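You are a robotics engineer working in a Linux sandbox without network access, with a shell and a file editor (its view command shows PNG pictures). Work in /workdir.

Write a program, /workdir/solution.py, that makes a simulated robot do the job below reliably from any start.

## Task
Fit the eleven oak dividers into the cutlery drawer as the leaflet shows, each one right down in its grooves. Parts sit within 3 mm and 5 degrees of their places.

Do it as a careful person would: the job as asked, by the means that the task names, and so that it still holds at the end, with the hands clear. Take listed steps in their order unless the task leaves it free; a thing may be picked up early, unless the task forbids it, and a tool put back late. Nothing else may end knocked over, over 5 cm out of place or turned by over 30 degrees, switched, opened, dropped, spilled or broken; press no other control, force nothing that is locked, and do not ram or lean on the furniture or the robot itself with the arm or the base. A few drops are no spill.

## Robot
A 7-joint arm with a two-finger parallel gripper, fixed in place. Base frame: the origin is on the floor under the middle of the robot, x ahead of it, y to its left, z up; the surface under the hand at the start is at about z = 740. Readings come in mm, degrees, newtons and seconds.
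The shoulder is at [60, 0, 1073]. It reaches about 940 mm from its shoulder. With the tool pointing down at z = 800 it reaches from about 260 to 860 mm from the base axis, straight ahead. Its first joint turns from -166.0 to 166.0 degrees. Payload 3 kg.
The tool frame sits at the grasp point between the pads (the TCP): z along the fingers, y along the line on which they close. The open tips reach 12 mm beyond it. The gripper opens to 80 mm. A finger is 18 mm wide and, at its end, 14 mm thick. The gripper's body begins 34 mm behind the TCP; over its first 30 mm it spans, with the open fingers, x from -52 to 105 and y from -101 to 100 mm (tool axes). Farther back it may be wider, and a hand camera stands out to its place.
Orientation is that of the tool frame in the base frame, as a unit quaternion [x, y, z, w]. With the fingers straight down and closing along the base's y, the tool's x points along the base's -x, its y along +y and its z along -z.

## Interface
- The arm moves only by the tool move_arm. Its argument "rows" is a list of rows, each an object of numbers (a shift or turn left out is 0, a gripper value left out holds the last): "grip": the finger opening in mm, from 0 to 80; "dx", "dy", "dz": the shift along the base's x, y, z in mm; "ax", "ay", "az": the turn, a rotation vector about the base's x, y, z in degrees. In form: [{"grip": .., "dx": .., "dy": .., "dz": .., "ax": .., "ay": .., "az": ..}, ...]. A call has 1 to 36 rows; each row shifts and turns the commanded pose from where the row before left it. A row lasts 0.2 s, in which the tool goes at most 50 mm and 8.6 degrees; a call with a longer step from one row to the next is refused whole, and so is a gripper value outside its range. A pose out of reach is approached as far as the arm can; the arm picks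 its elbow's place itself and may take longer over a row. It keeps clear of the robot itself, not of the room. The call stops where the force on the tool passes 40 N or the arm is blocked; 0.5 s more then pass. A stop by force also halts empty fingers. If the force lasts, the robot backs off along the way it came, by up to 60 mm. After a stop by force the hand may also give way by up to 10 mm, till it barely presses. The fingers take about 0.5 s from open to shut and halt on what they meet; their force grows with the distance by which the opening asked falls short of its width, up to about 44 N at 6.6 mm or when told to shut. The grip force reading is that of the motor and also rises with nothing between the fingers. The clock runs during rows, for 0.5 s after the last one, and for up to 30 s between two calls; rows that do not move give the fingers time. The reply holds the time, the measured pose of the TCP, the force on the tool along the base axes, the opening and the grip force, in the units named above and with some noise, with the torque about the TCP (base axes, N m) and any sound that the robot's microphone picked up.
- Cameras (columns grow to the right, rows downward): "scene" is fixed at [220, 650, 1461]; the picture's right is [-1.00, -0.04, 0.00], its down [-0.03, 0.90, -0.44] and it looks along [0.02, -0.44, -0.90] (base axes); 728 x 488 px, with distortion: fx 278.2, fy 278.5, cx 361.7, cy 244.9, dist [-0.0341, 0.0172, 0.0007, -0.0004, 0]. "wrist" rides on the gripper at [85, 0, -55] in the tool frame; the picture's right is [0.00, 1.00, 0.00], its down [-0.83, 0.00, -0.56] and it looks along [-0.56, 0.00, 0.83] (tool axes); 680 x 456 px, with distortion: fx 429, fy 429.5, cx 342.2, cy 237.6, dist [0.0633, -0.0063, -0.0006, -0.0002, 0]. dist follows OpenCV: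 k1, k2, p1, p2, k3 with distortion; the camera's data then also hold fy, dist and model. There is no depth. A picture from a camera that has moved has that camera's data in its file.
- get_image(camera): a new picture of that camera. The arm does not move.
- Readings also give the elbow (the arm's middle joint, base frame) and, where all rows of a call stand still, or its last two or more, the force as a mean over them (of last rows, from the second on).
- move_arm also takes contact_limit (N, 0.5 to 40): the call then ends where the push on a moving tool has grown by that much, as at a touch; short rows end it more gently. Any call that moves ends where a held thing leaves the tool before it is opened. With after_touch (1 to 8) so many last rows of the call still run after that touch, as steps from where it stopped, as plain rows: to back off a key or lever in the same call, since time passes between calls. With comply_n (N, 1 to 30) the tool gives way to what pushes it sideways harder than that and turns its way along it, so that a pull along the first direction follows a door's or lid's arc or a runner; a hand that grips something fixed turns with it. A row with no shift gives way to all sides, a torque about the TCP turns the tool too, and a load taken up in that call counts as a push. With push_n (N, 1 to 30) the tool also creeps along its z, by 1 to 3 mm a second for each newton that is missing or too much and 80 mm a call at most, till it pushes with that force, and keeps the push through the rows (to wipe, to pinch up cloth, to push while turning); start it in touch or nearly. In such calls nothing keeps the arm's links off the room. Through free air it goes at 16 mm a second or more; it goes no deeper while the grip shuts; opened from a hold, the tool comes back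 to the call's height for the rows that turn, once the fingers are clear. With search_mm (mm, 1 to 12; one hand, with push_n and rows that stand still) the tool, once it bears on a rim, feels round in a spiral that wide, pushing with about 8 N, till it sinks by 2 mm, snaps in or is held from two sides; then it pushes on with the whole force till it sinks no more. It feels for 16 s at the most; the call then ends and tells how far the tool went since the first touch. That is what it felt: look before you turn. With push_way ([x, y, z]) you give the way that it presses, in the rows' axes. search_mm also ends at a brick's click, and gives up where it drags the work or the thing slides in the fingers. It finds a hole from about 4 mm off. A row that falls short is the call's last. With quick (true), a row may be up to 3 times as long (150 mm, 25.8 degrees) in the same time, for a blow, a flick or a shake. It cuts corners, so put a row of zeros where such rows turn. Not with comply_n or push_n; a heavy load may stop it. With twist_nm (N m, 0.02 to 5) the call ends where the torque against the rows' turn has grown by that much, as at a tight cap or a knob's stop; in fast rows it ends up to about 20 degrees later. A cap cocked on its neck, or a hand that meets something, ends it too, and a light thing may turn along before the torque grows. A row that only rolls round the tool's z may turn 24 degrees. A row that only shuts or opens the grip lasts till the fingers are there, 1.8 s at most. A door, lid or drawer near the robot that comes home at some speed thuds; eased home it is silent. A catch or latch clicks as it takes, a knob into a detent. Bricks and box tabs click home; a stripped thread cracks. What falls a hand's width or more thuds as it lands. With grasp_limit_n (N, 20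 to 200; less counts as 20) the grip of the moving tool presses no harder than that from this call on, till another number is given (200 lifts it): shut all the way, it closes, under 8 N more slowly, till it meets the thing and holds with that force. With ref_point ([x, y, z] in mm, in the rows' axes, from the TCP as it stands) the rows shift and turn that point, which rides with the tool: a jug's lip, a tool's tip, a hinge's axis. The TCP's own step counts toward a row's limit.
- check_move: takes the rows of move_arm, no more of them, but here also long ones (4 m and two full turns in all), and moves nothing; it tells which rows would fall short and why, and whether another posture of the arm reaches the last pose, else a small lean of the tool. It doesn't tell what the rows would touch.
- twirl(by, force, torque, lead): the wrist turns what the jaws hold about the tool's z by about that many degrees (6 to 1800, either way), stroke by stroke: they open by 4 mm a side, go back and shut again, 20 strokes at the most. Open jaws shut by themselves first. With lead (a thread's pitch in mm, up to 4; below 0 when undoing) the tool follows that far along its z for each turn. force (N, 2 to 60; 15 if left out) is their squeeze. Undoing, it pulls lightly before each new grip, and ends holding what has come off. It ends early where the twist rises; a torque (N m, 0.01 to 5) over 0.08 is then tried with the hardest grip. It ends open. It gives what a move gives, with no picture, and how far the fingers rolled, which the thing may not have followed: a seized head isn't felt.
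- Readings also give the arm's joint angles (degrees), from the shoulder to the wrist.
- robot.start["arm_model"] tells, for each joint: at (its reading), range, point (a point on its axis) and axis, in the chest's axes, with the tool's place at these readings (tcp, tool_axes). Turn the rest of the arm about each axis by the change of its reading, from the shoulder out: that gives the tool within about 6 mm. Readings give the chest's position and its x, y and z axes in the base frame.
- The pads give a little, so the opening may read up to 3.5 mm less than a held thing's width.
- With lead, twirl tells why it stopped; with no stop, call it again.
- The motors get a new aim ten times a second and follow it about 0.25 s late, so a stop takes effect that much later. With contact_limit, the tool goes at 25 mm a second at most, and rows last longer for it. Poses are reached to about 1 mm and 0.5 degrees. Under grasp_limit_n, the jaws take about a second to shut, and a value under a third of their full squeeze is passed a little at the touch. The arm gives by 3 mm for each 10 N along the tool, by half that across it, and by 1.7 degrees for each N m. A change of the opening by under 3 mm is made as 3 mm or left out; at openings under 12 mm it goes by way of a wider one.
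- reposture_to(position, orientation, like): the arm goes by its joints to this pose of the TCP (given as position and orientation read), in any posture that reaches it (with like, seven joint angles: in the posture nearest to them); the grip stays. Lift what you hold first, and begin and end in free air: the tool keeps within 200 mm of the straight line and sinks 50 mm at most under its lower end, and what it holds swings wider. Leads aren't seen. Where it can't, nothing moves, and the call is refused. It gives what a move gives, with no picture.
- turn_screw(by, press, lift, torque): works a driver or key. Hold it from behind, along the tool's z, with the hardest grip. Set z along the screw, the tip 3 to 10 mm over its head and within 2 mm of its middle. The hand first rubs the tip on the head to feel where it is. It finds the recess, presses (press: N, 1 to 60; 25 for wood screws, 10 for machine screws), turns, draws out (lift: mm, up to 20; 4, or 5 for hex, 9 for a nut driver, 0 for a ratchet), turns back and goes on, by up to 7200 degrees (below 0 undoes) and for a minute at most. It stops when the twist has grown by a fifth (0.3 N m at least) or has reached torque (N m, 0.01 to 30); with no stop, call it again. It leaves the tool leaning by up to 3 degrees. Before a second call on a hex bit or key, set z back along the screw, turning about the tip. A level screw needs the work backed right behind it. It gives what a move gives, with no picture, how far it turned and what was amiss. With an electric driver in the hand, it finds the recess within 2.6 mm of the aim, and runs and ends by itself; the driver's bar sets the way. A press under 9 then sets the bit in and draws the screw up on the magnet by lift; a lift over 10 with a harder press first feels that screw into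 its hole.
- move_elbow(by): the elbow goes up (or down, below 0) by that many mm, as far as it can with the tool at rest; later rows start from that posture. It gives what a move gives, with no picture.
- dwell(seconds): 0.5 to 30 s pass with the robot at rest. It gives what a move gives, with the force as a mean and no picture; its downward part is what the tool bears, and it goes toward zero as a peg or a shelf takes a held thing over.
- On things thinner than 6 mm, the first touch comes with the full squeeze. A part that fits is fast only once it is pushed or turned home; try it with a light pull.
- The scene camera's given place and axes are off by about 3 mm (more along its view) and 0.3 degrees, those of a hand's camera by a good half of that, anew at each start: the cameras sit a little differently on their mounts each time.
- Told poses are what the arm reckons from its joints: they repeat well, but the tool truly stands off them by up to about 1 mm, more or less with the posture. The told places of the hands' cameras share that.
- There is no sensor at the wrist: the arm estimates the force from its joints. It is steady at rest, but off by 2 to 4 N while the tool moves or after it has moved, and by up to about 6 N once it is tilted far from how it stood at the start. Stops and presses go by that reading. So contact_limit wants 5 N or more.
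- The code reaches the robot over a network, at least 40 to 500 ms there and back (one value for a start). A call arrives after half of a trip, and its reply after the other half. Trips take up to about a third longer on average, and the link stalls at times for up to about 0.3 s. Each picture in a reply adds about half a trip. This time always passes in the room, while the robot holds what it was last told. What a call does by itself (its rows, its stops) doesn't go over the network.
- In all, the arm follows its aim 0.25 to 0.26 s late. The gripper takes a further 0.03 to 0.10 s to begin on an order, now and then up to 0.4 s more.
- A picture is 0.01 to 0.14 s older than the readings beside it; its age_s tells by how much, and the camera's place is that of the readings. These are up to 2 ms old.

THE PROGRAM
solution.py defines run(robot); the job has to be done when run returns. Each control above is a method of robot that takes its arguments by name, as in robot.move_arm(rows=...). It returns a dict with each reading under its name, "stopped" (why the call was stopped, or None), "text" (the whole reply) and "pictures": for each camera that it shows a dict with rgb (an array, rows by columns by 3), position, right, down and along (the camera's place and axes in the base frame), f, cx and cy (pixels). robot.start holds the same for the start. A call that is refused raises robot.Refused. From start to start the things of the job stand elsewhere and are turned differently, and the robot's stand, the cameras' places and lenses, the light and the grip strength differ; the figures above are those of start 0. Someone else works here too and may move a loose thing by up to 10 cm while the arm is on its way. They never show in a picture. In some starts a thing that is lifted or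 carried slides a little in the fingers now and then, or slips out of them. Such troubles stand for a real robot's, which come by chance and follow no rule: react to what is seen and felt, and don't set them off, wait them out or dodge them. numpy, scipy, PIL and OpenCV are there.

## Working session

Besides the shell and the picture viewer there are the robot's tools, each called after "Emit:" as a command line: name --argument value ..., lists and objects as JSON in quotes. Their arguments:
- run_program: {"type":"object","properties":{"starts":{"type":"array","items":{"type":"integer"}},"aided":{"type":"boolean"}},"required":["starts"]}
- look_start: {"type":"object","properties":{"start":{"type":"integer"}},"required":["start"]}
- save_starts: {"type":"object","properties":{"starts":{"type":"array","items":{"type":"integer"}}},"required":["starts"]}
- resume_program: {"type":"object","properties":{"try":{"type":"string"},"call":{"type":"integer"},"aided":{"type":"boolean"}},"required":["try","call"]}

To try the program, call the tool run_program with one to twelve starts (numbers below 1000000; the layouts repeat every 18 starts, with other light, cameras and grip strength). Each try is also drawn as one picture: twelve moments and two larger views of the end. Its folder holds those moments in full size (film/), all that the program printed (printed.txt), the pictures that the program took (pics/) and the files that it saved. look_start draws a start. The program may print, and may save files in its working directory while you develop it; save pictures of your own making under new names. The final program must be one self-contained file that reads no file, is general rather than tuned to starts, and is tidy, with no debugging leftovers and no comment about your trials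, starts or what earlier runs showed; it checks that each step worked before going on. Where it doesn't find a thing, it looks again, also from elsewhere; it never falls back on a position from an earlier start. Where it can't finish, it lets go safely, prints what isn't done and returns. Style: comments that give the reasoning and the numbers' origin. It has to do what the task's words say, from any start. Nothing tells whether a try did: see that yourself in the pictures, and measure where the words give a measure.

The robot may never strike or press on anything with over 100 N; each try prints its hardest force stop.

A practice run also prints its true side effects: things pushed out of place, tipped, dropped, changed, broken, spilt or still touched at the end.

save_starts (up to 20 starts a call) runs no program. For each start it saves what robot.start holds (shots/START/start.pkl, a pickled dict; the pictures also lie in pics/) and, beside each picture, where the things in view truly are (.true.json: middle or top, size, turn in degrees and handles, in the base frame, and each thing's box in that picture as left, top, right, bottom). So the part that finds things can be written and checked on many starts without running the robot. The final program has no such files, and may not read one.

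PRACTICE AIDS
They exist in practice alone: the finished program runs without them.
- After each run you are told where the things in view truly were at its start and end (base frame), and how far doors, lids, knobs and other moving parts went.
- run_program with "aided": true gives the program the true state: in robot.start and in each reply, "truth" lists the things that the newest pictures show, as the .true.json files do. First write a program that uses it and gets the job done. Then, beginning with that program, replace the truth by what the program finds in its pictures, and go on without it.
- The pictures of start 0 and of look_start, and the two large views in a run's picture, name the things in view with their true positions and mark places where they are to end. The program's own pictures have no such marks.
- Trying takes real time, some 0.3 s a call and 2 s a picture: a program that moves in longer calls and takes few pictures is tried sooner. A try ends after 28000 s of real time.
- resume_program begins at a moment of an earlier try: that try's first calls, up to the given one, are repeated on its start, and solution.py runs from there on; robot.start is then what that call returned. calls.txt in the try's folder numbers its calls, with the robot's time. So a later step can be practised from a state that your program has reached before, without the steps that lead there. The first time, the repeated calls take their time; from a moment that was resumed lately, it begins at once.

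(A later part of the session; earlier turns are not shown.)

```bash
cd /workdir && cat src/a_vision.py | sed -n 1,330p
```

```text
"""Fit the eleven oak dividers into the cutlery drawer, in the leaflet's order.

The drawer, the two stands and the board in the fingers are located by fitting their edges to
pictures of the wrist camera. The grooves leave 0.4 mm to each side and the arm only reaches its
aim to about 1 mm, so each board is leant, felt into its grooves and then stood up and lowered.

Units are mm, degrees and N. A pose is a 4 x 4 matrix.
"""
import collections
import contextlib
import functools
import itertools

import cv2
import numpy as np
from scipy import fft, ndimage
from scipy.spatial.transform import Rotation

# ---------------------------------------------------------------- poses


def pose(x=0.0, y=0.0, z=0.0, roll=0.0, pitch=0.0, yaw=0.0):
    """A shift, and turns about x (roll), then y (pitch), then z (yaw)."""
    T = np.eye(4)
    T[:3, :3] = Rotation.from_euler('xyz', [roll, pitch, yaw], degrees=True).as_matrix()
    T[:3, 3] = x, y, z
    return T


def parts_of(T):
    """The six arguments of pose() that give T."""
    return np.r_[T[:3, 3], Rotation.from_matrix(T[:3, :3]).as_euler('xyz', degrees=True)]


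def inv(T):
    return np.linalg.inv(T)


def carry(T, points):
    return np.asarray(points, float) @ T[:3, :3].T + T[:3, 3]


def yaw_of(T):
    return np.degrees(np.arctan2(T[1, 0], T[0, 0]))


def wrap(angle):
    return (angle + 180) % 360 - 180


def corners(low, high):
    return np.array(list(itertools.product(*zip(low, high))), float)


def span(reach, step):
    return np.arange(-reach, reach + 0.01, step)


def unit(vectors):
    return vectors / (np.linalg.norm(vectors, axis=-1, keepdims=True) + 1e-12)


def poses_from(*ranges):
    """pose() of every combination of six lists of arguments, and those arguments."""
    rows = np.array(list(itertools.product(*ranges)), float)
    poses = np.tile(np.eye(4), (len(rows), 1, 1))
    poses[:, :3, 3] = rows[:, :3]
    poses[:, :3, :3] = Rotation.from_euler('xyz', rows[:, 3:], degrees=True).as_matrix()
    return poses, rows


def distances(points, boxes):
    """From each point to the nearest of the boxes; below 0 inside one."""
    beyond = np.maximum(boxes[:, 0] - points[:, None], points[:, None] - boxes[:, 1])
    return (np.linalg.norm(np.maximum(beyond, 0), axis=2) + np.minimum(beyond.max(2), 0)).min(1)


# ---------------------------------------------------------------- the things
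# All sizes were measured by fitting these models to close pictures from many sides.

TABLE_Z = 740.0
HEIGHT = 50.0            # of every board
PLAY = 0.4               # between a board and each side, or the bottom, of its groove
LANES = (-56.0, 0.0, 56.0)     # where the lengthwise boards cross the crosswise ones
NOTCH = 10.8             # width of the boards' own grooves and slots
NOTCH_DEPTH = 3.0
EASED = 1.1              # radius of the boards' edges
BEVEL = 0.15             # from further off, they make a top face look this much smaller all round

# The drawer's frame: origin in the middle of the box at the height of its rim, x toward its back.
RIM = 68.0               # above the table
FLOOR = 12.0 - RIM
SEATED = FLOOR + HEIGHT  # top of a board that is right down
INNER_X, INNER_Y, WALL, GROOVE_DEPTH = 210.0, 107.0, 14.0, 4.0
FRONT = ((-242.0, -138.0, -RIM), (-224.0, 138.0, 105.0 - RIM))      # the tall front panel
KNOB = ((-261.0, -13.0, -28.5), (-242.0, 13.0, -2.5))
LINER_X, GROOVED_X, SLOTTED_X = 203.6, 33.4, (90.4, 146.4)

# A stand's frame: origin in the middle of the boards' tops, x along the boards.
STAND_TOP = 56.0         # above the table
STAND_PITCH = 33.0
COMB_X, COMB_TOP, PLATE_TOP = (47.0, 65.0), 18.0 - STAND_TOP, 6.0 - STAND_TOP

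# Length and thickness. A board's frame: origin in the middle of its top, x along it. A liner has
# its grooves on its +y face, the grooved divider on both.
SIZES = {'end liner': (221.2, 12.0), 'grooved divider': (221.2, 12.0),
         'three-slot divider': (221.2, 10.0), 'two-slot divider': (163.2, 10.0),
         'plain divider': (230.0, 10.0)}
CROSSWISE = ('end liner', 'grooved divider', 'three-slot divider')
SLOTTED = ('three-slot divider', 'two-slot divider')
STANDS = {'stand of crosswise boards': ('end liner', 'three-slot divider', 'grooved divider',
                                        'end liner', 'three-slot divider'),
          'stand of lengthwise boards': ('plain divider', 'two-slot divider') * 3}


class Shape:
    """The edges by which a thing is found, as points with directions, and its solid boxes."""

    def __init__(self, points, along, boxes):
        self.points, self.along, self.boxes = points, along, np.array(boxes, float)

    @classmethod
    def from_edges(cls, edges, boxes, spacing):
        points, along = [], []
        for a, b in np.array(edges, float):
            length = np.linalg.norm(b - a)
            # Corners are blurred, so the points keep a little way from them.
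            count = int((length - 3) / spacing) + 1
            steps = np.linspace(1.5, length - 1.5, count) if count > 1 else [length / 2]
            points += [a + (b - a) * s / length for s in steps]
            along += [(b - a) / length] * len(steps)
        return cls(np.array(points), np.array(along), boxes)

    @classmethod
    def joined(cls, members):
        """One shape from (shape, pose) pairs whose poses turn by quarter turns at most."""
        boxes = np.concatenate([carry(T, s.boxes) for s, T in members])
        return cls(np.concatenate([carry(T, s.points) for s, T in members]),
                   np.concatenate([s.along @ T[:3, :3].T for s, T in members]), np.sort(boxes, 1))

    def only(self, keep):
        return Shape(self.points[keep], self.along[keep], self.boxes)


def outline(points, z=0.0):
    return [((*a, z), (*b, z)) for a, b in zip(points, points[1:] + points[:1])]


def rectangle(x0, y0, x1, y1, z=0.0):
    return outline([(x0, y0), (x1, y0), (x1, y1), (x0, y1)], z)


def prism(faces):
    """The edges of two outlines and those that join them."""
    return [edge for face in faces for edge in zip(face, face[1:] + face[:1])] + list(zip(*faces))


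def board_shape(kind):
    """All edges of a board: its outline with the grooves or slots, drawn out to a prism."""
    x, y = (size / 2 - BEVEL for size in SIZES[kind])
    middles = {'two-slot divider': (-28.0, 28.0), 'plain divider': ()}.get(kind, LANES)
    notches = [(middle - NOTCH / 2 - BEVEL, middle + NOTCH / 2 + BEVEL) for middle in middles]
    cuts = [-x, *itertools.chain(*notches), x]

    def side(face, bottom):
        """One long side of the outline, notched from `face` to `bottom` if those differ."""
        steps = [p for a, b in notches for p in ((a, face), (a, bottom), (b, bottom), (b, face))]
        return [(-x, face), *steps * int(face != bottom), (x, face)]

    if kind in SLOTTED:
        top, low = (-HEIGHT / 2, -HEIGHT) if kind == 'three-slot divider' else (0, -HEIGHT / 2)
        points = side(0, top) + side(-HEIGHT, low)[::-1]
        faces = [[(a, face, c) for a, c in points] for face in (-y, y)]
        core = ((-x, -y, low), (x, y, top))
    else:
        grooved = {'end liner': (1, 0), 'grooved divider': (1, 1)}.get(kind, (0, 0))
        left, right = y - NOTCH_DEPTH * np.array(grooved)
        points = side(y, left) + side(-y, -right)[::-1]
        faces = [[(a, b, face) for a, b in points] for face in (0, -HEIGHT)]
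        core = ((-x, -right, -HEIGHT), (x, left, 0))
    boxes = [((a, -y, -HEIGHT), (b, y, 0)) for a, b in zip(cuts[::2], cuts[1::2])]
    return Shape.from_edges(prism(faces), boxes + [core], 3.0)


def stand_shape(slots):
    """A plate with two combs; `slots` lists the middles and thicknesses of the boards."""
    x, y = COMB_X[1], slots[-1][0] + 14
    cuts = [-y, *(middle + side * (thickness / 2 + 1) for middle, thickness in slots for side in (-1, 1)), y]
    teeth = [(a, c, b, d) for a, b in (COMB_X, (-x, -COMB_X[0])) for c, d in zip(cuts[::2], cuts[1::2])]
    solids = [(tooth, PLATE_TOP, COMB_TOP) for tooth in teeth] + [((-x, -y, x, y), -STAND_TOP, PLATE_TOP)]
    edges = [prism([[(*p, z) for p in ((a, c), (b, c), (b, d), (a, d))] for z in heights])
             for (a, c, b, d), *heights in solids]
    boxes = [((a, c, low), (b, d, high)) for (a, c, b, d), low, high in solids]
    return Shape.from_edges(sum(edges, []), boxes, 3.0)


def drawer_shape():
    """The rim with its five pairs of grooves, and the top of the front panel."""
    grooves = [(x - t / 2 - PLAY, x + t / 2 + PLAY) for x, t in (
        (-LINER_X, 12), (GROOVED_X, 12), (SLOTTED_X[0], 10), (SLOTTED_X[1], 10), (LINER_X, 12))]
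    x, y, deep = INNER_X + WALL, INNER_Y + WALL, INNER_Y + GROOVE_DEPTH
    side = [p for a, b in grooves for p in ((a, INNER_Y), (a, deep), (b, deep), (b, INNER_Y))][1:-1]
    edges = outline(side + [(a, -b) for a, b in side[::-1]]) + rectangle(-x, -y, x, y)
    edges += rectangle(*FRONT[0][:2], *FRONT[1][:2], FRONT[1][2])
    boxes = [FRONT, KNOB, ((-x, -y, -RIM), (-INNER_X, y, 0)), ((INNER_X, -y, -RIM), (x, y, 0)),
             ((-x, deep, -RIM), (x, y, 0)), ((-x, -y, -RIM), (x, -deep, 0))]
    for (_, a), (b, _) in zip(grooves, grooves[1:]):
        boxes += [((a, INNER_Y, -RIM), (b, deep, 0)), ((a, -deep, -RIM), (b, -INNER_Y, 0))]
    return Shape.from_edges(edges, boxes, 3.0)


DRAWER = drawer_shape()
BOARDS = {kind: board_shape(kind) for kind in SIZES}
TOPS = {kind: shape.only(shape.points[:, 2] > -0.1) for kind, shape in BOARDS.items()}

# ---------------------------------------------------------------- pictures


class Picture:
    """A picture with its camera; `blind` marks the pixels that the hand and its load cover."""

    def __init__(self, data):
        self.data = data
        axes = np.array([data['right'], data['down'], data['along']], float).T
        self.told = np.eye(4)
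        self.told[:3, :3] = Rotation.from_matrix(axes).as_matrix()
        self.told[:3, 3] = data['position']
        self.camera = self.told
        # Scaled to one brightness, so that the thresholds hold under any light.
        rgb = data['rgb'].astype(np.float32)
        self.rgb = cv2.GaussianBlur(rgb * np.float32(110 / max(rgb.mean(), 1)), (0, 0), 0.8)
        self.slopes = [cv2.Sobel(self.rgb, cv2.CV_32F, *way) / 8 for way in ((1, 0), (0, 1))]
        self.blind = np.ones(rgb.shape[:2], np.uint8)
        self.blind[6:-4, 4:-4] = 0

    def pixels(self, seen):
        """Where points given in the camera's frame appear; -1000 for those far out of view."""
        d = self.data
        k1, k2, p1, p2, k3 = d['dist']
        depth = np.maximum(seen[..., 2], 1.0)
        x, y = seen[..., 0] / depth, seen[..., 1] / depth
        r = x * x + y * y
        radial = 1 + r * (k1 + r * (k2 + r * k3))
        uv = np.stack([d['f'] * (x * radial + 2 * p1 * x * y + p2 * (r + 2 * x * x)) + d['cx'],
                       d['fy'] * (y * radial + p1 * (r + 2 * y * y) + 2 * p2 * x * y) + d['cy']], -1)
        return np.where(((r < 4) & (seen[..., 2] > 1))[..., None], uv, -1000.0)

    def project(self, points):
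        return self.pixels(carry(inv(self.camera), points))

    def rays(self, uv):
        """The lines of sight of pixels, as unit vectors in the base frame."""
        d = self.data
        lens = np.array([[d['f'], 0, d['cx']], [0, d['fy'], d['cy']], [0, 0, 1]], float)
        flat = cv2.undistortPoints(uv.reshape(-1, 1, 2), lens, np.array(d['dist'], float))[:, 0]
        return unit(np.c_[flat, np.ones(len(flat))] @ self.camera[:3, :3].T).reshape(*uv.shape[:-1], 3)

    def cover(self, points, margin):
        """Marks the hull of these points (base frame) as blind, with a margin in pixels."""
        uv = self.project(points)
        uv = uv[uv[:, 0] > -1000]
        if len(uv) > 2:
            hull = cv2.convexHull(np.round(uv).astype(np.int32))
            cv2.fillConvexPoly(self.blind, hull, 1)
            cv2.polylines(self.blind, [hull], True, 1, 2 * margin)

    def sees(self, uv):
        return sample(self.blind, uv, cv2.INTER_NEAREST, 1) == 0

    def strength(self, uv, normals):
        """How fast the colour changes along the normals, in grey levels a pixel."""
        slope = sum(sample(s, uv) * normals[..., i, None] for i, s in enumerate(self.slopes))
        return np.linalg.norm(slope, axis=-1)


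def sample(image, uv, how=cv2.INTER_LINEAR, outside=0):
    flat = uv.reshape(-1, 2).astype(np.float32)
    # OpenCV's maps may not be longer than 32767 either way, so the list is folded into rows.
    grid = np.pad(flat, ((0, 1024 - len(flat) % 1024), (0, 0))).reshape(-1, 1024, 2)
    values = cv2.remap(image, grid, None, how, borderValue=outside)
    return values.reshape(-1, *image.shape[2:])[:len(flat)].reshape(uv.shape[:-1] + image.shape[2:])


def hidden(eye, points, boxes):
    """Which points have one of the boxes between them and the eye."""
    rays = (eye - points + 1e-9)[:, None]
    near, far = ((boxes[:, i] + inset - points[:, None]) / rays for i, inset in ((0, .3), (1, -.3)))
    enter, leave = np.minimum(near, far).max(2), np.maximum(near, far).min(2)
    return ((enter < leave) & (leave > 0) & (enter < 1)).any(1)


def edge_pixels(picture, seen, along):
    """Pixels, unit normals and pixels per mm of edge points given in the camera's frame."""
    uv = picture.pixels(seen)
    tangent = 10 * (picture.pixels(seen + 0.1 * along) - uv) + 1e-9
    scale = np.linalg.norm(tangent, axis=-1)
    return uv, tangent[..., ::-1] * [1, -1] / scale[..., None], scale


def shape_pixels(picture, shape, poses):
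    """edge_pixels of a shape at each of many poses in the base frame."""
    seen = inv(picture.camera) @ poses
    turn = seen[:, :3, :3].transpose(0, 2, 1)
    return edge_pixels(picture, shape.points @ turn + seen[:, None, :3, 3], shape.along @ turn)


# A real edge changes by 3 grey levels a pixel or more; grain and wood figure stay under that.
FAINTEST = 3.0


class Match:
    """For each visible edge point of a shape, the picture's best edge within `reach` pixels."""

    def __init__(self, picture, shape, in_camera, reach):
        uv, normals, _ = edge_pixels(picture, carry(in_camera, shape.points),
                                     shape.along @ in_camera[:3, :3].T)
        keep = picture.sees(uv)
        keep[keep] = ~hidden(inv(in_camera)[:3, 3], shape.points[keep], shape.boxes)
        self.picture, self.points, self.along = picture, shape.points[keep], shape.along[keep]
        uv, self.normals = uv[keep], normals[keep]
        steps = np.arange(-reach - 0.5, reach + 0.6, 0.5)
        across = self.normals[:, None]
        profile = picture.strength(uv[:, None] + across * steps[:, None], across)
        before, middle, after = profile[:, :-2], profile[:, 1:-1], profile[:, 2:]
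        peaks = middle * ((middle >= before) & (middle > after))
        best = (peaks * np.exp(-0.5 * (steps[1:-1] / reach) ** 2)).argmax(1)
        rows = np.arange(len(uv))
        self.strength = peaks[rows, best]
        # A parabola through the samples one pixel to each side gives the fraction of a pixel.
        centre = uv + self.normals * steps[1:-1][best][:, None]
```

```bash
cd /workdir && sed -n 330,680p src/a_vision.py
```

```text
        centre = uv + self.normals * steps[1:-1][best][:, None]
        a, c = (picture.strength(centre + s * self.normals, self.normals) for s in (-1, 1))
        shift = np.clip(0.5 * (a - c) / np.minimum(a + c - 2 * self.strength, -1e-6), -0.5, 0.5)
        self.found = centre + self.normals * shift[:, None]
        self.weights = np.clip((self.strength - FAINTEST / 2) / (2 * FAINTEST), 0, 1)

    def misses(self, in_camera):
        uv = self.picture.pixels(carry(in_camera, self.points))
        return ((uv - self.found) * self.normals).sum(1)


class Fit:
    """Fits shapes to pictures by robust least squares over a list of numbers x.

    `views` lists (picture, shape); `poses(x)` gives each shape's pose in its camera's frame.
    x starts at 0 and is drawn back toward it by `spread`, its expected size. The edges are
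    matched anew for each of the `reaches`. `support` is the share of the visible edge points that
    lie on an edge of the picture, `error` the standard deviation that is left in x.
    """

    def __init__(self, views, poses, spread, reaches=(4, 3, 2, 2)):
        x, prior = np.zeros(len(spread)), 1 / np.square(spread, dtype=float)
        for reach in reaches:
            matches = [Match(*view, T, reach) for view, T in zip(views, poses(x))]

            def misses(x):
                return np.concatenate([m.misses(T) for m, T in zip(matches, poses(x))])

            start = left = misses(x)
            J = np.array([(misses(x + 0.01 * e) - start) / 0.01 for e in np.eye(len(x))]).T
            trust = np.concatenate([m.weights for m in matches])
            for scale in np.linspace(reach / 2, reach / 5, 5):
                weighted = J.T * (trust / (1 + (left / scale) ** 2))
                normal = weighted @ J + np.diag(prior)
                step = -np.linalg.solve(normal, weighted @ start + prior * x)
                left = start + J @ step
            x = x + step
        self.x, self.error = x, np.sqrt(np.diag(np.linalg.inv(normal)))
        self.points = np.concatenate([m.points for m in matches])
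        self.along = np.concatenate([m.along for m in matches])
        self.hits = (np.abs(left) < 1) & (np.concatenate([m.strength for m in matches]) > FAINTEST)
        self.count = len(left)
        self.support = self.hits.sum() / max(self.count, 1)

    def support_along(self, axis):
        """Support and number of the edge points that run along one axis of the shape."""
        hits = self.hits[np.abs(self.along[:, axis]) > 0.9]
        return hits.sum() / max(len(hits), 1), len(hits)


def fit_flat(picture, shape, guess, reaches=(6, 4, 3, 2, 2)):
    """Refines the pose of a thing that stands level, as `pose`.

    Its height is left a millimetre free: by that much the arm's own reckoning varies with posture.
    """
    def place(x):
        return guess @ pose(*x[:3], yaw=x[3])

    fit = Fit([(picture, shape)], lambda x: [inv(picture.camera) @ place(x)], (10, 10, 1, 5), reaches)
    fit.pose = place(fit.x)
    return fit


def oakness(rgb):
    """Red over blue, as a logarithm: 0.4 more for the oak than for the drawer or the table."""
    return np.log((rgb[..., 0] + 4) / (rgb[..., 2] + 4))


def scan(picture, shape, centre, half, yaws, oak=None, count=3):
    """The likeliest level poses of a shape within `half` of a centre, at the centre's height.

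    The picture is redrawn from above in that plane, where the shape's top has its true size and
    can be matched by correlation. Edge directions are compared as doubled angles, so that it does
    not matter which side is the brighter, and clutter of all directions cancels out. With `oak`,
    only edges of things redder than that count. Gives (score, pose) pairs, the best first.
    """
    top = shape.only(np.abs(shape.points[:, 2]) < 0.1)
    radius = half + np.linalg.norm(top.points, axis=1).max()
    size = fft.next_fast_len(int(min(2 * radius, 480)))
    step = 2 * radius / size
    axis = (np.arange(size) - size // 2) * step
    grid = np.stack([*np.meshgrid(axis, axis), np.zeros((size, size))], -1) + centre
    uv = picture.project(grid)
    plan = cv2.GaussianBlur(sample(picture.rgb, uv), (0, 0), 0.8)
    slope = cv2.Sobel(plan, cv2.CV_32F, 1, 0) + 1j * cv2.Sobel(plan, cv2.CV_32F, 0, 1)
    doubled = (slope ** 2).sum(2) / 64
    field = doubled / (np.abs(doubled) + 16)
    usable = cv2.erode(picture.sees(uv).astype(np.uint8), np.ones((5, 5)))
    if oak is not None:
        usable &= cv2.dilate((oakness(plan) > oak).astype(np.uint8), np.ones((3, 3)))
    spectrum = fft.fft2((field * usable).astype(np.complex64))
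    inside = np.abs(axis) <= half
    found = []
    for yaw in yaws:
        turn = pose(yaw=yaw)
        cells = np.round(carry(turn, top.points)[:, :2] / step).astype(int) % size
        along = carry(turn, top.along)
        template = np.zeros((size, size), np.complex64)
        np.add.at(template, (cells[:, 1], cells[:, 0]), -(along[:, 0] + 1j * along[:, 1]) ** 2)
        score = fft.ifft2(spectrum * fft.fft2(template).conj()).real * inside * inside[:, None]
        for _ in range(count):
            row, column = np.unravel_index(score.argmax(), score.shape)
            found.append((score[row, column] / len(cells), pose(*grid[row, column], yaw=yaw)))
            score[np.ix_(np.abs(axis - axis[row]) < 20, np.abs(axis - axis[column]) < 20)] = 0
    best = []
    for score, T in sorted(found, key=lambda item: -item[0]):
        if all(np.linalg.norm(T[:3, 3] - other[:3, 3]) > 20 for _, other in best):
            best.append((score, T))
            if len(best) == count:
                break
    return best


# ---------------------------------------------------------------- the board in the fingers
# The flat of the pads fixes it sideways, but it can slide and pivot between them. The camera
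# looks down on its near end from 5 cm, and along its top to the fingers.


def grip_on(held):
    """The middle of the pads' hold, about which a board pivots, in the board's frame."""
    return pose(*inv(held)[:3, 3] * [1, 0, 1] - [0, 0, 5])


def crease_pixel(picture, kind, held):
    """Where the middle of the near end's upper edge appears, for one pose or many."""
    x = (SIZES[kind][0] / 2 - 0.5) * np.sign(held[..., 0, 0].mean())
    return picture.project((picture.tool @ held @ (x, 0, -0.1, 1))[..., :3])


def crease_row(picture, kind, held):
    """The row in which the picture shows that edge.

    The edge is eased and shows as a band of some 9 rows. It needs no particular ground behind
    it: going up the picture along the smooth top, it is the first change of colour.
    """
    column = np.clip(crease_pixel(picture, kind, held)[0], 100, 580)
    strip = picture.data['rgb'][:, int(column) - 12:int(column) + 13].mean(1)
    change = np.linalg.norm(ndimage.gaussian_filter1d(np.log(strip + 4), 1, axis=0, order=1), axis=1)
    rows = np.arange(len(change))
    # The window stops 30 mm short of the fingers, and so of the first slot.
    stop = carry(picture.tool @ held, (inv(held)[0, 3] + 30 * np.sign(held[0, 0]), 0, 0))
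    window = (rows > 8) & (rows < np.clip(picture.project(stop)[1], 50, 440))
    band = np.maximum(change - 2 * np.percentile(change[window], 30), 0) * window
    smooth = ndimage.gaussian_filter1d(band, 3)
    last = rows[smooth >= min(0.5 * smooth.max(), 0.015)].max()
    band = band * (rows > last - 15) * (rows <= last)
    return band @ rows / max(band.sum(), 1e-9)


def pivoted(picture, kind, held, rows):
    """`held`, pivoted about the grip so far that the crease appears so many rows lower."""
    grip = grip_on(held)
    poses = held @ grip @ poses_from([0], [0], [0], [0], span(20, 0.25), [0])[0] @ inv(grip)
    shifts = crease_pixel(picture, kind, poses)[:, 1] - crease_pixel(picture, kind, held)[1]
    return poses[np.abs(shifts - rows).argmin()]


def silhouette(kind, eye):
    """The outline of a held board's near end as seen from `eye`.

    The points lie where the lines of sight graze the eased edges.
    """
    x, y = np.array(SIZES[kind]) / 2 - EASED
    end = np.sign(eye[0])
    path = [(end * (x - 75), y, -EASED), (end * x, y, -EASED)]
    path += [(end * x, y, EASED - HEIGHT)] * int(abs(eye[0]) > x + EASED)
    path += [(a, -b, c) for a, b, c in path[::-1]]
    shape = Shape.from_edges(list(zip(path, path[1:])), np.zeros((0, 2, 3)), 1.0)
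    shape.points += EASED * end * unit(np.cross(eye - shape.points, shape.along))
    return shape.only((np.abs(shape.points[:, :1] - LANES).min(1) > NOTCH / 2 + 1.5) | (kind not in CROSSWISE))


def fit_held(picture, kind, guess):
    """The pose of the held board in the tool's frame, as `pose`, from a picture over pale ground.

    The top's width and taper give height and pitch, the end's edges the place along the board.
    """
    to_camera = inv(picture.camera) @ picture.tool
    grip, hue = grip_on(guess), oakness(picture.rgb)
    crease = crease_row(picture, kind, guess)

    def outline_at(T):
        return silhouette(kind, inv(to_camera @ T)[:3, 3])

    def best(T, width, *ranges):
        """Of T moved about the grip, the pose that has oak inside its outline and none outside."""
        moves, rows = poses_from(*ranges, [0])
        poses = T @ grip @ moves @ inv(grip)
        off = np.abs(crease_pixel(picture, kind, poses)[:, 1] - crease)
        poses, rows = (values[off < off.min() + 6] for values in (poses, rows))
        uv, normals, scale = shape_pixels(picture, outline_at(T).only(slice(0, None, 2)), picture.tool @ poses)
        outward = normals * width * np.sign(T[0, 0])
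        blurred = cv2.GaussianBlur(hue, (0, 0), width / 2)
        step = sample(blurred, uv - outward) - sample(blurred, uv + outward)
        # Capped, so that one glaring edge cannot outweigh the rest; nearer poses win a tie.
        score = (np.clip(step, -0.1, 0.4) * scale * picture.sees(uv)).sum(1)
        return poses[(score - 0.1 * np.linalg.norm(rows, axis=1)).argmax()]

    def refined(start, loose):
        def place(x):
            return start @ grip @ pose(*x) @ inv(grip)

        fit = Fit([(picture, outline_at(start))], lambda x: [to_camera @ place(x)],
                  (3, 1, loose, 1, loose, 0.5), (3, 3, 2, 2, 2))
        fit.pose, fit.crease = place(fit.x), crease
        return fit

    rough = best(guess, 3.5, span(14, 1), span(1.4, 0.7), span(9, 1.5), [0], span(18, 1.5))
    moved = refined(best(rough, 2, span(2, 0.5), span(0.4, 0.2), span(3, 1), [0], span(3, 0.5)), 3)
    # A sheen on the eased edges can feign a millimetre or two of height. So the board is taken
    # to have kept its height and pitch unless the picture clearly says otherwise.
    kept = refined(best(guess, 2, span(2, 0.25), span(1.6, 0.1), [0], span(1, 1), [0]), 0.01)
    LOG('   kept', kept.hits.sum(), kept.count, 'moved', moved.hits.sum(), moved.count, parts_of(inv(grip) @ inv(guess) @ moved.pose @ grip))  # DBG
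    return moved if moved.support > min(0.96, 1.18 * kept.support) else kept


# ---------------------------------------------------------------- a board that lies anyhow


def novel_edges(picture, known, oak):
    """Straight edges at oak that no known thing explains, and a blurred field of their directions.

    `known` lists (shape, pose) pairs. The edges come as pairs of rays to their ends. The field
    holds doubled angles, as in scan().
    """
    usable = 1 - picture.blind
    usable &= cv2.dilate((oakness(picture.rgb) > oak).astype(np.uint8), np.ones((7, 7)))
    explained = np.zeros(usable.shape + (2,), np.float32)
    for shape, T in known:
        shape = shape.only(~hidden(inv(inv(picture.camera) @ T)[:3, 3], shape.points, shape.boxes))
        uv, normals, _ = (values[0] for values in shape_pixels(picture, shape, T[None]))
        for point, (x, y) in zip(np.round(uv).astype(int).tolist(), normals):
            cv2.circle(explained, point, 3, (x * x - y * y, 2 * x * y), -1)
    # Logarithms make an edge in the shade count as much as one in the light.
    light = np.log(picture.rgb + 12) * 100
    slope = cv2.Sobel(light, cv2.CV_32F, 1, 0) + 1j * cv2.Sobel(light, cv2.CV_32F, 0, 1)
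    doubled = (slope ** 2).sum(2) / 64
    field = doubled / (np.abs(doubled) + 25)
    field = np.stack([field.real, field.imag], -1).astype(np.float32) * usable[..., None]
    field *= ((field * explained).sum(2) <= 0.9 * np.linalg.norm(field, axis=2))[..., None]
    grey = np.clip(light.mean(2) - 300, 0, 255).astype(np.uint8)
    ends = cv2.createLineSegmentDetector().detect(grey)[0].reshape(-1, 2, 2).astype(float)
    ends = ends[np.linalg.norm(ends[:, 1] - ends[:, 0], axis=1) > 25]
    uv = ends[:, :1] + (ends[:, 1:] - ends[:, :1]) * np.linspace(0, 1, 12)[:, None]
    normals = unit(ends[:, 1:] - ends[:, :1])[..., ::-1] * [1, -1]
    return picture.rays(ends[agreement(field, uv, normals).mean(1) > 0.2]), cv2.GaussianBlur(field, (0, 0), 1.5)


def agreement(field, uv, normals):
    """How clearly a field of doubled angles has edges with these normals at these pixels."""
    values, x, y = sample(field, uv), normals[..., 0], normals[..., 1]
    return values[..., 0] * (x * x - y * y) + values[..., 1] * 2 * x * y


def lines_in_space(pictures, edges):
    """Pairs of end points of the lines in which edges of two pictures can meet."""
    lines = [np.zeros((0, 2, 3))]
    for (a, rays), (b, others) in itertools.combinations(zip(pictures, edges), 2):
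        eye, other_eye = a.camera[:3, 3], b.camera[:3, 3]
        # Each edge spans a plane with its eye; the rays of the one picture meet the other's planes.
        planes, other_planes = (unit(np.cross(r[:, 0], r[:, 1])) for r in (rays, others))
        here = (other_planes @ (other_eye - eye))[:, None] / (np.einsum('iek,jk->ije', rays, other_planes) + 1e-9)
        there = (planes @ (eye - other_eye))[:, None, None] / (np.einsum('jek,ik->ije', others, planes) + 1e-9)
        ends = np.concatenate([eye + here[..., None] * rays[:, None], other_eye + there[..., None] * others], 2)
        along = unit(ends[:, :, 1] - ends[:, :, 0])
        steps = np.einsum('ijek,ijk->ije', ends - ends[:, :, :1], along)
        first, last = np.maximum(steps[..., 2:].min(2), 0), np.minimum(steps[..., 2:].max(2), steps[..., 1])
        keep = (last - first > 12) & (np.abs(planes @ other_planes.T) < np.cos(np.radians(10)))
        keep &= (np.ptp(steps, axis=2) < 240) & (np.abs(ends[..., 2] - TABLE_Z - 115) < 120).all(2)
        reach = np.stack([steps.min(2), steps.max(2)], 2)
        lines.append((ends[:, :, :1] + reach[..., None] * along[:, :, None])[keep])
    return np.concatenate(lines)


def locate(pictures, kind, known, oak, guesses=()):
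    """Fits of a loose board to pictures from several sides, the best first.

    Its straight edges are triangulated. The board is then rolled about each likely line and slid
    along it until its other edges show too. `depth` is how far it would reach into known things.
    """
    edges, fields = zip(*(novel_edges(picture, known, oak) for picture in pictures))
    half = np.array([*SIZES[kind], HEIGHT]) / 2
    box = corners(-half + 0.3, half - 0.3)
    frame = Shape.from_edges([(a, b) for a, b in itertools.combinations(box, 2)
                              if (a != b).sum() == 1 and a[1] == b[1]], np.zeros((0, 2, 3)), 12.0)
    sides = np.sign(frame.points) * (np.abs(frame.along) < 0.5)
    inside = poses_from(np.linspace(-half[0] + 4, half[0] - 4, 28), [0], span(20, 10), [0], [0], [0])[1][:, :3]

    def depth(points):
        free = [distances(carry(inv(T), points), shape.boxes) for shape, T in known]
        return -np.min(free + [points[:, 2] - TABLE_Z], axis=0)

    def evidence(poses, weights):
        """For the box at each pose, how well the pictures show those edges that face them."""
        total = 0
        for picture, field in zip(pictures, fields):
            eyes = (inv(poses) @ picture.camera)[:, None, :3, 3]
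            uv, normals, _ = shape_pixels(picture, frame, poses)
            total += (agreement(field, uv, normals) * (sides * eyes > half).any(2)) @ weights
        return total

    lines = lines_in_space(pictures, edges)
    points = lines[:, :1] + (lines[:, 1:] - lines[:, :1]) * np.linspace(0, 1, 10)[:, None]
    along, lengths = unit(lines[:, 1] - lines[:, 0]), np.linalg.norm(lines[:, 1] - lines[:, 0], axis=1)
    shown = [agreement(field, *edge_pixels(picture, carry(inv(picture.camera), points),
                                           along[:, None] @ picture.camera[:3, :3])[:2]).mean(1)
             for picture, field in zip(pictures, fields)]
    # Any two pictures agree on their own line, so it is the others that tell.
    order = np.argsort(-np.sort(shown, 0)[:-1].sum(0) * np.sqrt(lengths))[:300]
    rolls = poses_from([0], [0], [0], np.arange(0, 360, 4), [0], [0])[0]
    rolls = np.concatenate([rolls @ pose(0, half[1] - 0.3, side * (half[2] - 0.3)) for side in (1, -1)])
    slides = poses_from(span(half[0], 2), [0], [0], [0], [0], [0])[0]
    lengthwise = np.abs(frame.along[:, 0])
    found = []
    for i in [i for i in order if np.median(depth(points[i])) < -2][:40]:
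        across = unit(np.cross((0.01, 0, 1), along[i]))
        line = pose(*points[i].mean(0))
        line[:3, :3] = np.c_[along[i], across, np.cross(along[i], across)]
        for j in np.argsort(-evidence(line @ rolls, lengthwise))[:4]:
            poses = line @ slides @ rolls[j]
            scores = evidence(poses, 2 - lengthwise)
            if depth(carry(poses[scores.argmax()], inside)).max() < 4:
                found.append((scores.max(), poses[scores.argmax()]))
    starts = [T @ pose(z=-half[2]) for T in guesses]
    for _, T in sorted(found, key=lambda item: -item[0]):
        others = [carry(other, box) for other in starts]
        apart = [np.linalg.norm(carry(T, box)[:, None] - other, axis=2).min(1).max() for other in others]
        if len(starts) < 8 and min(apart, default=99) > 5:
            starts.append(T)

    def refined(middle):
        def place(x):
            return middle @ pose(*x) @ pose(z=half[2])

        fit = Fit([(picture, BOARDS[kind]) for picture in pictures],
                  lambda x: [inv(picture.camera) @ place(x) for picture in pictures],
                  (5, 5, 5, 8, 3, 3), (6, 4, 3, 2, 2))
        fit.pose = place(fit.x)
        fit.depth = depth(carry(fit.pose @ pose(z=-half[2]), inside)).max()
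        return fit

    # Turned over about its length, a board has its slots or grooves on the other side.
    fits = [refined(T @ pose(roll=roll)) for T in starts for roll in (0, 180)]
    return sorted((fit for fit in fits if fit.depth < 1), key=lambda fit: -fit.hits.sum() * fit.support)
```

```bash
cd /workdir && awk '/PIC/{n=$2} n==125||n==145||n==75||n==95||n==110' data/021_start14/log.txt | grep -v follow | cut -c1-230
```

```text
  PIC 75 dtool [0.29 0.15 0.12 -0.04 -0.05 -0.09]
 seek 4 (([-57.34 49.20 -51.45 90.04 -0.36 -177.54] 884 0.83 -5.43) ([-57.34 49.20 -51.45 90.06 -0.36 -177.54] 883 0.83 -5.43) ([-57.34 49.21 -51.44 90.03 -0.36 -177.54] 881 0.83 -5.43))
 plan 50.00 False [61.60 11.00 -25.00 90.00 0.00 180.00] tilt 5.97 rest ([-233.00 93.00 87.00 0.00 0.00 90.00] 90.00)
  mv 29 e [0.15 -0.18 -0.39 -0.09 0.02 -0.18] F [-0.50 -1.10 -1.60] M (0.20 -0.17 0.00) w 20.00 j (65 17 -31 139 12 32 -118) t 702.70 
  grip 59.00 58.90 0.10 F [-0.30 -1.20 -1.50]
  mv 3 e [0.36 0.26 -0.04 -0.09 0.02 -0.18] F [-0.10 -2.30 0.00] M (0.28 -0.13 0.07) w 58.90 j (60 23 -26 139 18 27 -122) t 705.50 
  mv 7 e [0.58 1.32 10.03 -0.28 -0.52 -0.15] F [-7.10 1.60 4.90] M (-0.53 -1.26 -0.04) w 58.90 j (59 25 -24 139 19 24 -122) t 707.40 stopped in row 6: the force on the tool changed by as much as was asked; the commanded pose now l
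  mv 1 e [-0.15 0.01 0.21 0.07 0.22 -0.01] F [-2.30 -0.10 -0.70] M (-0.07 -0.36 -0.01) w 58.90 j (59 25 -24 139 19 25 -123) t 708.40 
  mv 4 e [0.05 -0.09 0.21 0.05 0.15 -0.01] F [-0.20 -0.70 -0.90] M (0.06 -0.22 0.01) w 58.90 j (61 20 -27 139 14 28 -120) t 710.10 
  mv 25 e [0.60 -0.51 0.19 -0.05 0.10 0.27] F [-0.70 0.50 -1.30] M (-0.14 -0.30 -0.07) w 58.90 j (53 -40 -8 155 -6 64 0) t 715.90 
  PIC 95 dtool [0.12 0.05 -0.14 -0.01 -0.05 -0.03]
 seek 4 (([-57.47 49.63 -50.80 -89.47 0.06 2.68] 892 0.86 -5.40) ([-57.46 49.63 -50.80 89.47 -0.07 -177.32] 890 0.85 -5.40) ([-57.45 49.63 -50.80 -89.47 0.08 2.67] 888 0.85 -5.39))
 plan 50.00 False [-61.60 -11.00 -25.00 90.00 0.00 -0.00] tilt 6.53 rest ([-233.00 93.00 87.00 0.00 0.00 -90.00] 90.00)
  mv 28 e [-0.27 0.24 0.27 -0.07 0.15 -0.10] F [-0.10 -0.10 -0.90] M (-0.13 -0.05 -0.07) w 58.90 j (137 -48 -107 134 -62 58 -68) t 887.00 
  grip 59.00 58.90 0.10 F [0.20 -0.10 -1.00]
  mv 3 e [-0.70 0.30 0.17 -0.07 0.15 -0.10] F [-1.00 0.30 -0.10] M (-0.06 -0.21 -0.16) w 58.90 j (141 -52 -114 133 -68 54 -66) t 889.50 
  mv 7 e [-1.45 1.47 1.42 -0.75 -0.81 0.22] F [-2.80 3.80 1.40] M (-0.70 -0.57 -0.15) w 58.90 j (144 -53 -118 133 -72 53 -63) t 891.80 
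  grip 0 49.00 39.10 F [-4.60 4.60 3.20]
  mv 5 e [-0.15 -0.03 0.12 -0.10 -0.32 -0.04] F [0.40 -0.40 0.00] M (0.01 -0.01 -0.06) w 49.00 j (140 -51 -114 134 -69 54 -65) t 895.40 
  mv 35 e [0.27 0.24 0.34 -0.10 0.05 -0.16] F [0.10 4.70 -1.10] M (-0.22 -0.18 0.18) w 49.00 j (119 -52 -119 109 12 109 -39) t 903.20 
  mv 8 e [-0.38 -0.10 -0.34 0.10 -0.22 0.05] F [0.80 0.40 -2.40] M (-0.09 0.16 -0.10) w 49.00 j (120 -58 -125 109 13 106 -41) t 905.70 
  mv 6 e [-0.08 0.60 0.26 0.10 -0.22 0.05] F [-0.10 2.10 0.30] M (-0.29 -0.24 -0.08) w 49.00 j (123 -63 -129 106 9 104 -43) t 907.70 
  mv 7 e [-0.38 0.40 1.06 0.18 -0.01 0.05] F [-0.20 1.90 1.50] M (0.08 -0.20 -0.11) w 49.00 j (123 -64 -129 106 9 104 -43) t 910.00 
  grip 59.00 58.90 0.10 F [-1.10 1.00 -0.70]
  mv 8 e [0.28 0.00 0.36 -0.02 0.44 0.05] F [0.80 1.10 -0.90] M (-0.23 -0.03 -0.03) w 58.90 j (126 -68 -131 95 8 110 -42) t 913.70 
  mv 32 e [0.13 0.06 0.14 0.01 -0.34 -0.10] F [-0.10 -0.40 -0.70] M (0.00 -0.13 0.02) w 58.90 j (106 63 -126 134 46 93 -42) t 921.00 
 UNWIND (3.50 -28.30 -0.20 138.00 -0.30 70.50 0.40) [0.33 -0.04 0.04 -0.24 0.22 -0.21] 926.20 None
  mv 12 e [-0.03 -0.14 -0.14 0.06 0.15 0.16] F [0.30 -1.30 0.20] M (-0.02 -0.10 -0.11) w 58.90 j (29 -40 14 155 10 65 -14) t 929.50 
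  PIC 110 dtool [-0.01 -0.27 0.18 -0.04 0.00 -0.09]
 seek 4 (([-36.34 -90.50 -23.26 90.04 -20.33 -8.68] 856 0.80 -4.58) ([-36.34 -90.50 -23.26 90.01 -20.33 -8.68] 853 0.80 -4.57) ([-36.34 -90.50 -23.26 -90.04 20.33 171.32] 853 0.80 -4.58))
 DRAW (-15.00 -60.00 0)
  mv 24 e [0.25 -0.88 -0.84 -0.19 -0.18 -0.22] F [1.10 -0.30 -1.40] M (-0.12 0.03 -0.08) w 20.00 j (81 20 -38 131 21 35 -111) t 1069.80 
  mv 1 e [0.17 -0.22 0.66 -0.13 -0.12 -0.05] F [1.30 -0.90 0.00] M (0.04 0.04 -0.14) w 20.00 j (81 19 -38 131 20 35 -111) t 1070.90 
  grip 0 0.00 30.30 F [0.40 -1.90 -1.50]
  mv 1 e [0.05 -0.18 0.56 -0.19 -0.18 -0.12] F [0.50 -2.20 -1.50] M (0.14 -0.11 -0.09) w 0.00 j (81 19 -38 131 20 35 -111) t 1073.20 
  mv 12 e [0.25 0.52 -0.14 -0.19 -0.18 -0.22] F [0.10 -0.70 -1.70] M (0.03 -0.16 -0.02) w 0.00 j (77 28 -32 130 29 30 -117) t 1076.40 
  mv 12 e [0.55 0.52 2.46 0.07 -0.15 -0.22] F [0.30 0.10 6.60] M (-0.09 0.06 -0.01) w 0.00 j (75 29 -30 129 30 28 -118) t 1079.70 
  mv 3 e [-0.65 -0.08 -0.54 -0.19 -0.18 -0.12] F [-0.90 -2.60 -1.20] M (0.13 -0.16 -0.06) w 0.00 j (79 25 -34 130 27 31 -116) t 1081.10 
  mv 23 e [-0.18 0.11 -0.33 0.26 -0.01 -0.12] F [-0.40 -0.40 -1.30] M (-0.08 -0.10 -0.14) w 0.00 j (67 -42 -22 155 -16 66 8) t 1086.70 
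  PIC 125 dtool [-0.08 0.17 0.13 -0.06 -0.07 -0.13]
 seek 4 (([-64.88 -50.93 -51.37 -89.93 0.03 145.23] 891 0.82 -4.50) ([-64.88 -50.92 -51.36 89.93 -0.03 -34.77] 891 0.82 -4.50) ([-64.87 -50.93 -51.36 -89.93 0.03 145.23] 891 0.82 -4.50))
 plan 50.00 False [51.33 -0.00 -25.00 -90.00 -0.00 180.00] tilt 0.07 rest ([-233.00 108.00 87.00 0.00 0.00 90.00] 90.00)
  mv 20 e [0.15 0.17 -0.15 -0.04 0.06 -0.10] F [-1.20 -2.70 -2.40] M (0.21 -0.28 -0.09) w 0.00 j (78 21 -39 140 30 27 -92) t 1227.20 
  grip 59.00 58.90 0.00 F [-1.40 -2.60 -2.30]
  mv 3 e [0.20 0.13 0.35 -0.04 0.06 -0.19] F [-0.30 -1.90 1.70] M (0.11 -0.09 -0.05) w 58.90 j (72 28 -31 138 40 23 -98) t 1230.10 
  mv 7 e [0.88 0.11 7.45 -0.04 0.06 -0.19] F [0.40 0.00 0.70] M (-0.13 -0.01 0.10) w 58.90 j (69 30 -28 137 42 21 -100) t 1232.30 stopped in row 7: the force on the tool changed by as much as was asked; the commanded pose now lies
  mv 1 e [0.00 0.40 0.10 0.00 0.00 0.09] F [0.50 -0.70 -1.20] M (-0.02 0.04 0.01) w 58.90 j (69 30 -28 137 42 21 -100) t 1233.30 
  mv 4 e [0.30 -0.02 -0.33 0.00 -0.00 0.06] F [1.80 -0.80 -0.50] M (0.00 0.08 -0.05) w 58.90 j (73 26 -33 138 36 24 -96) t 1235.00 
  mv 17 e [-0.23 0.58 -0.26 -0.06 -0.15 0.04] F [1.10 -0.40 -1.10] M (-0.06 0.06 -0.05) w 58.90 j (70 -43 -24 155 -18 66 10) t 1239.20 
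  PIC 145 dtool [0.45 0.04 0.05 -0.06 -0.03 -0.03]
 seek 4 (([-65.13 -50.71 -51.42 -89.95 -0.07 145.14] 930 0.85 -4.73) ([-65.13 -50.71 -51.43 -89.96 -0.07 145.14] 930 0.85 -4.73) ([-65.13 -50.71 -51.43 -89.95 -0.07 145.14] 930 0.85 -4.73))
 plan 50.00 False [51.33 -0.00 -25.00 -90.00 -0.00 180.00] tilt 0.09 rest ([-233.00 108.00 87.00 0.00 0.00 90.00] 90.00)
  mv 20 e [-0.27 -0.85 0.02 0.14 -0.00 -0.00] F [1.20 -0.80 -1.00] M (-0.01 0.06 0.07) w 58.90 j (150 -32 -122 138 -52 35 -34) t 1379.80 
  grip 59.00 58.90 0.10 F [1.40 -0.90 -0.70]
  mv 3 e [-0.12 -0.50 0.42 0.14 -0.00 -0.09] F [0.20 -0.20 -0.30] M (-0.08 -0.06 -0.10) w 58.90 j (150 -44 -124 134 -68 39 -25) t 1382.30 
  mv 7 e [0.05 0.02 7.12 0.14 -0.00 -0.00] F [0.00 -1.10 -0.60] M (-0.02 0.02 0.04) w 58.90 j (150 -49 -124 133 -73 41 -22) t 1384.20 stopped in row 7: the force on the tool passed its limit at 40 N (the readings are from after th
  mv 1 e [0.30 0.10 0.10 0.00 0.00 0.00] F [1.20 -1.40 0.20] M (0.13 0.10 -0.05) w 58.90 j (150 -49 -124 133 -73 41 -22) t 1385.30 
  mv 4 e [0.45 0.52 -0.33 0.00 0.00 0.00] F [1.00 -0.40 -2.30] M (0.01 0.08 0.01) w 58.90 j (146 -46 -119 135 -68 42 -25) t 1386.90 
  mv 21 e [0.30 -0.24 -0.15 0.14 -0.08 0.03] F [0.40 -1.20 1.30] M (0.15 -0.04 -0.07) w 58.90 j (89 -42 -44 137 -28 78 25) t 1392.10 
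 UNWIND (33.70 -28.40 0.70 138.10 0.30 70.10 -0.20) [0.30 -0.04 -0.25 0.03 -0.11 0.03] 1394.50 None
  mv 6 e [0.11 -0.43 0.15 -0.10 0.21 0.05] F [2.00 -0.30 -1.00] M (-0.03 0.07 -0.11) w 58.90 j (40 -39 4 155 3 64 -8) t 1396.60 
```

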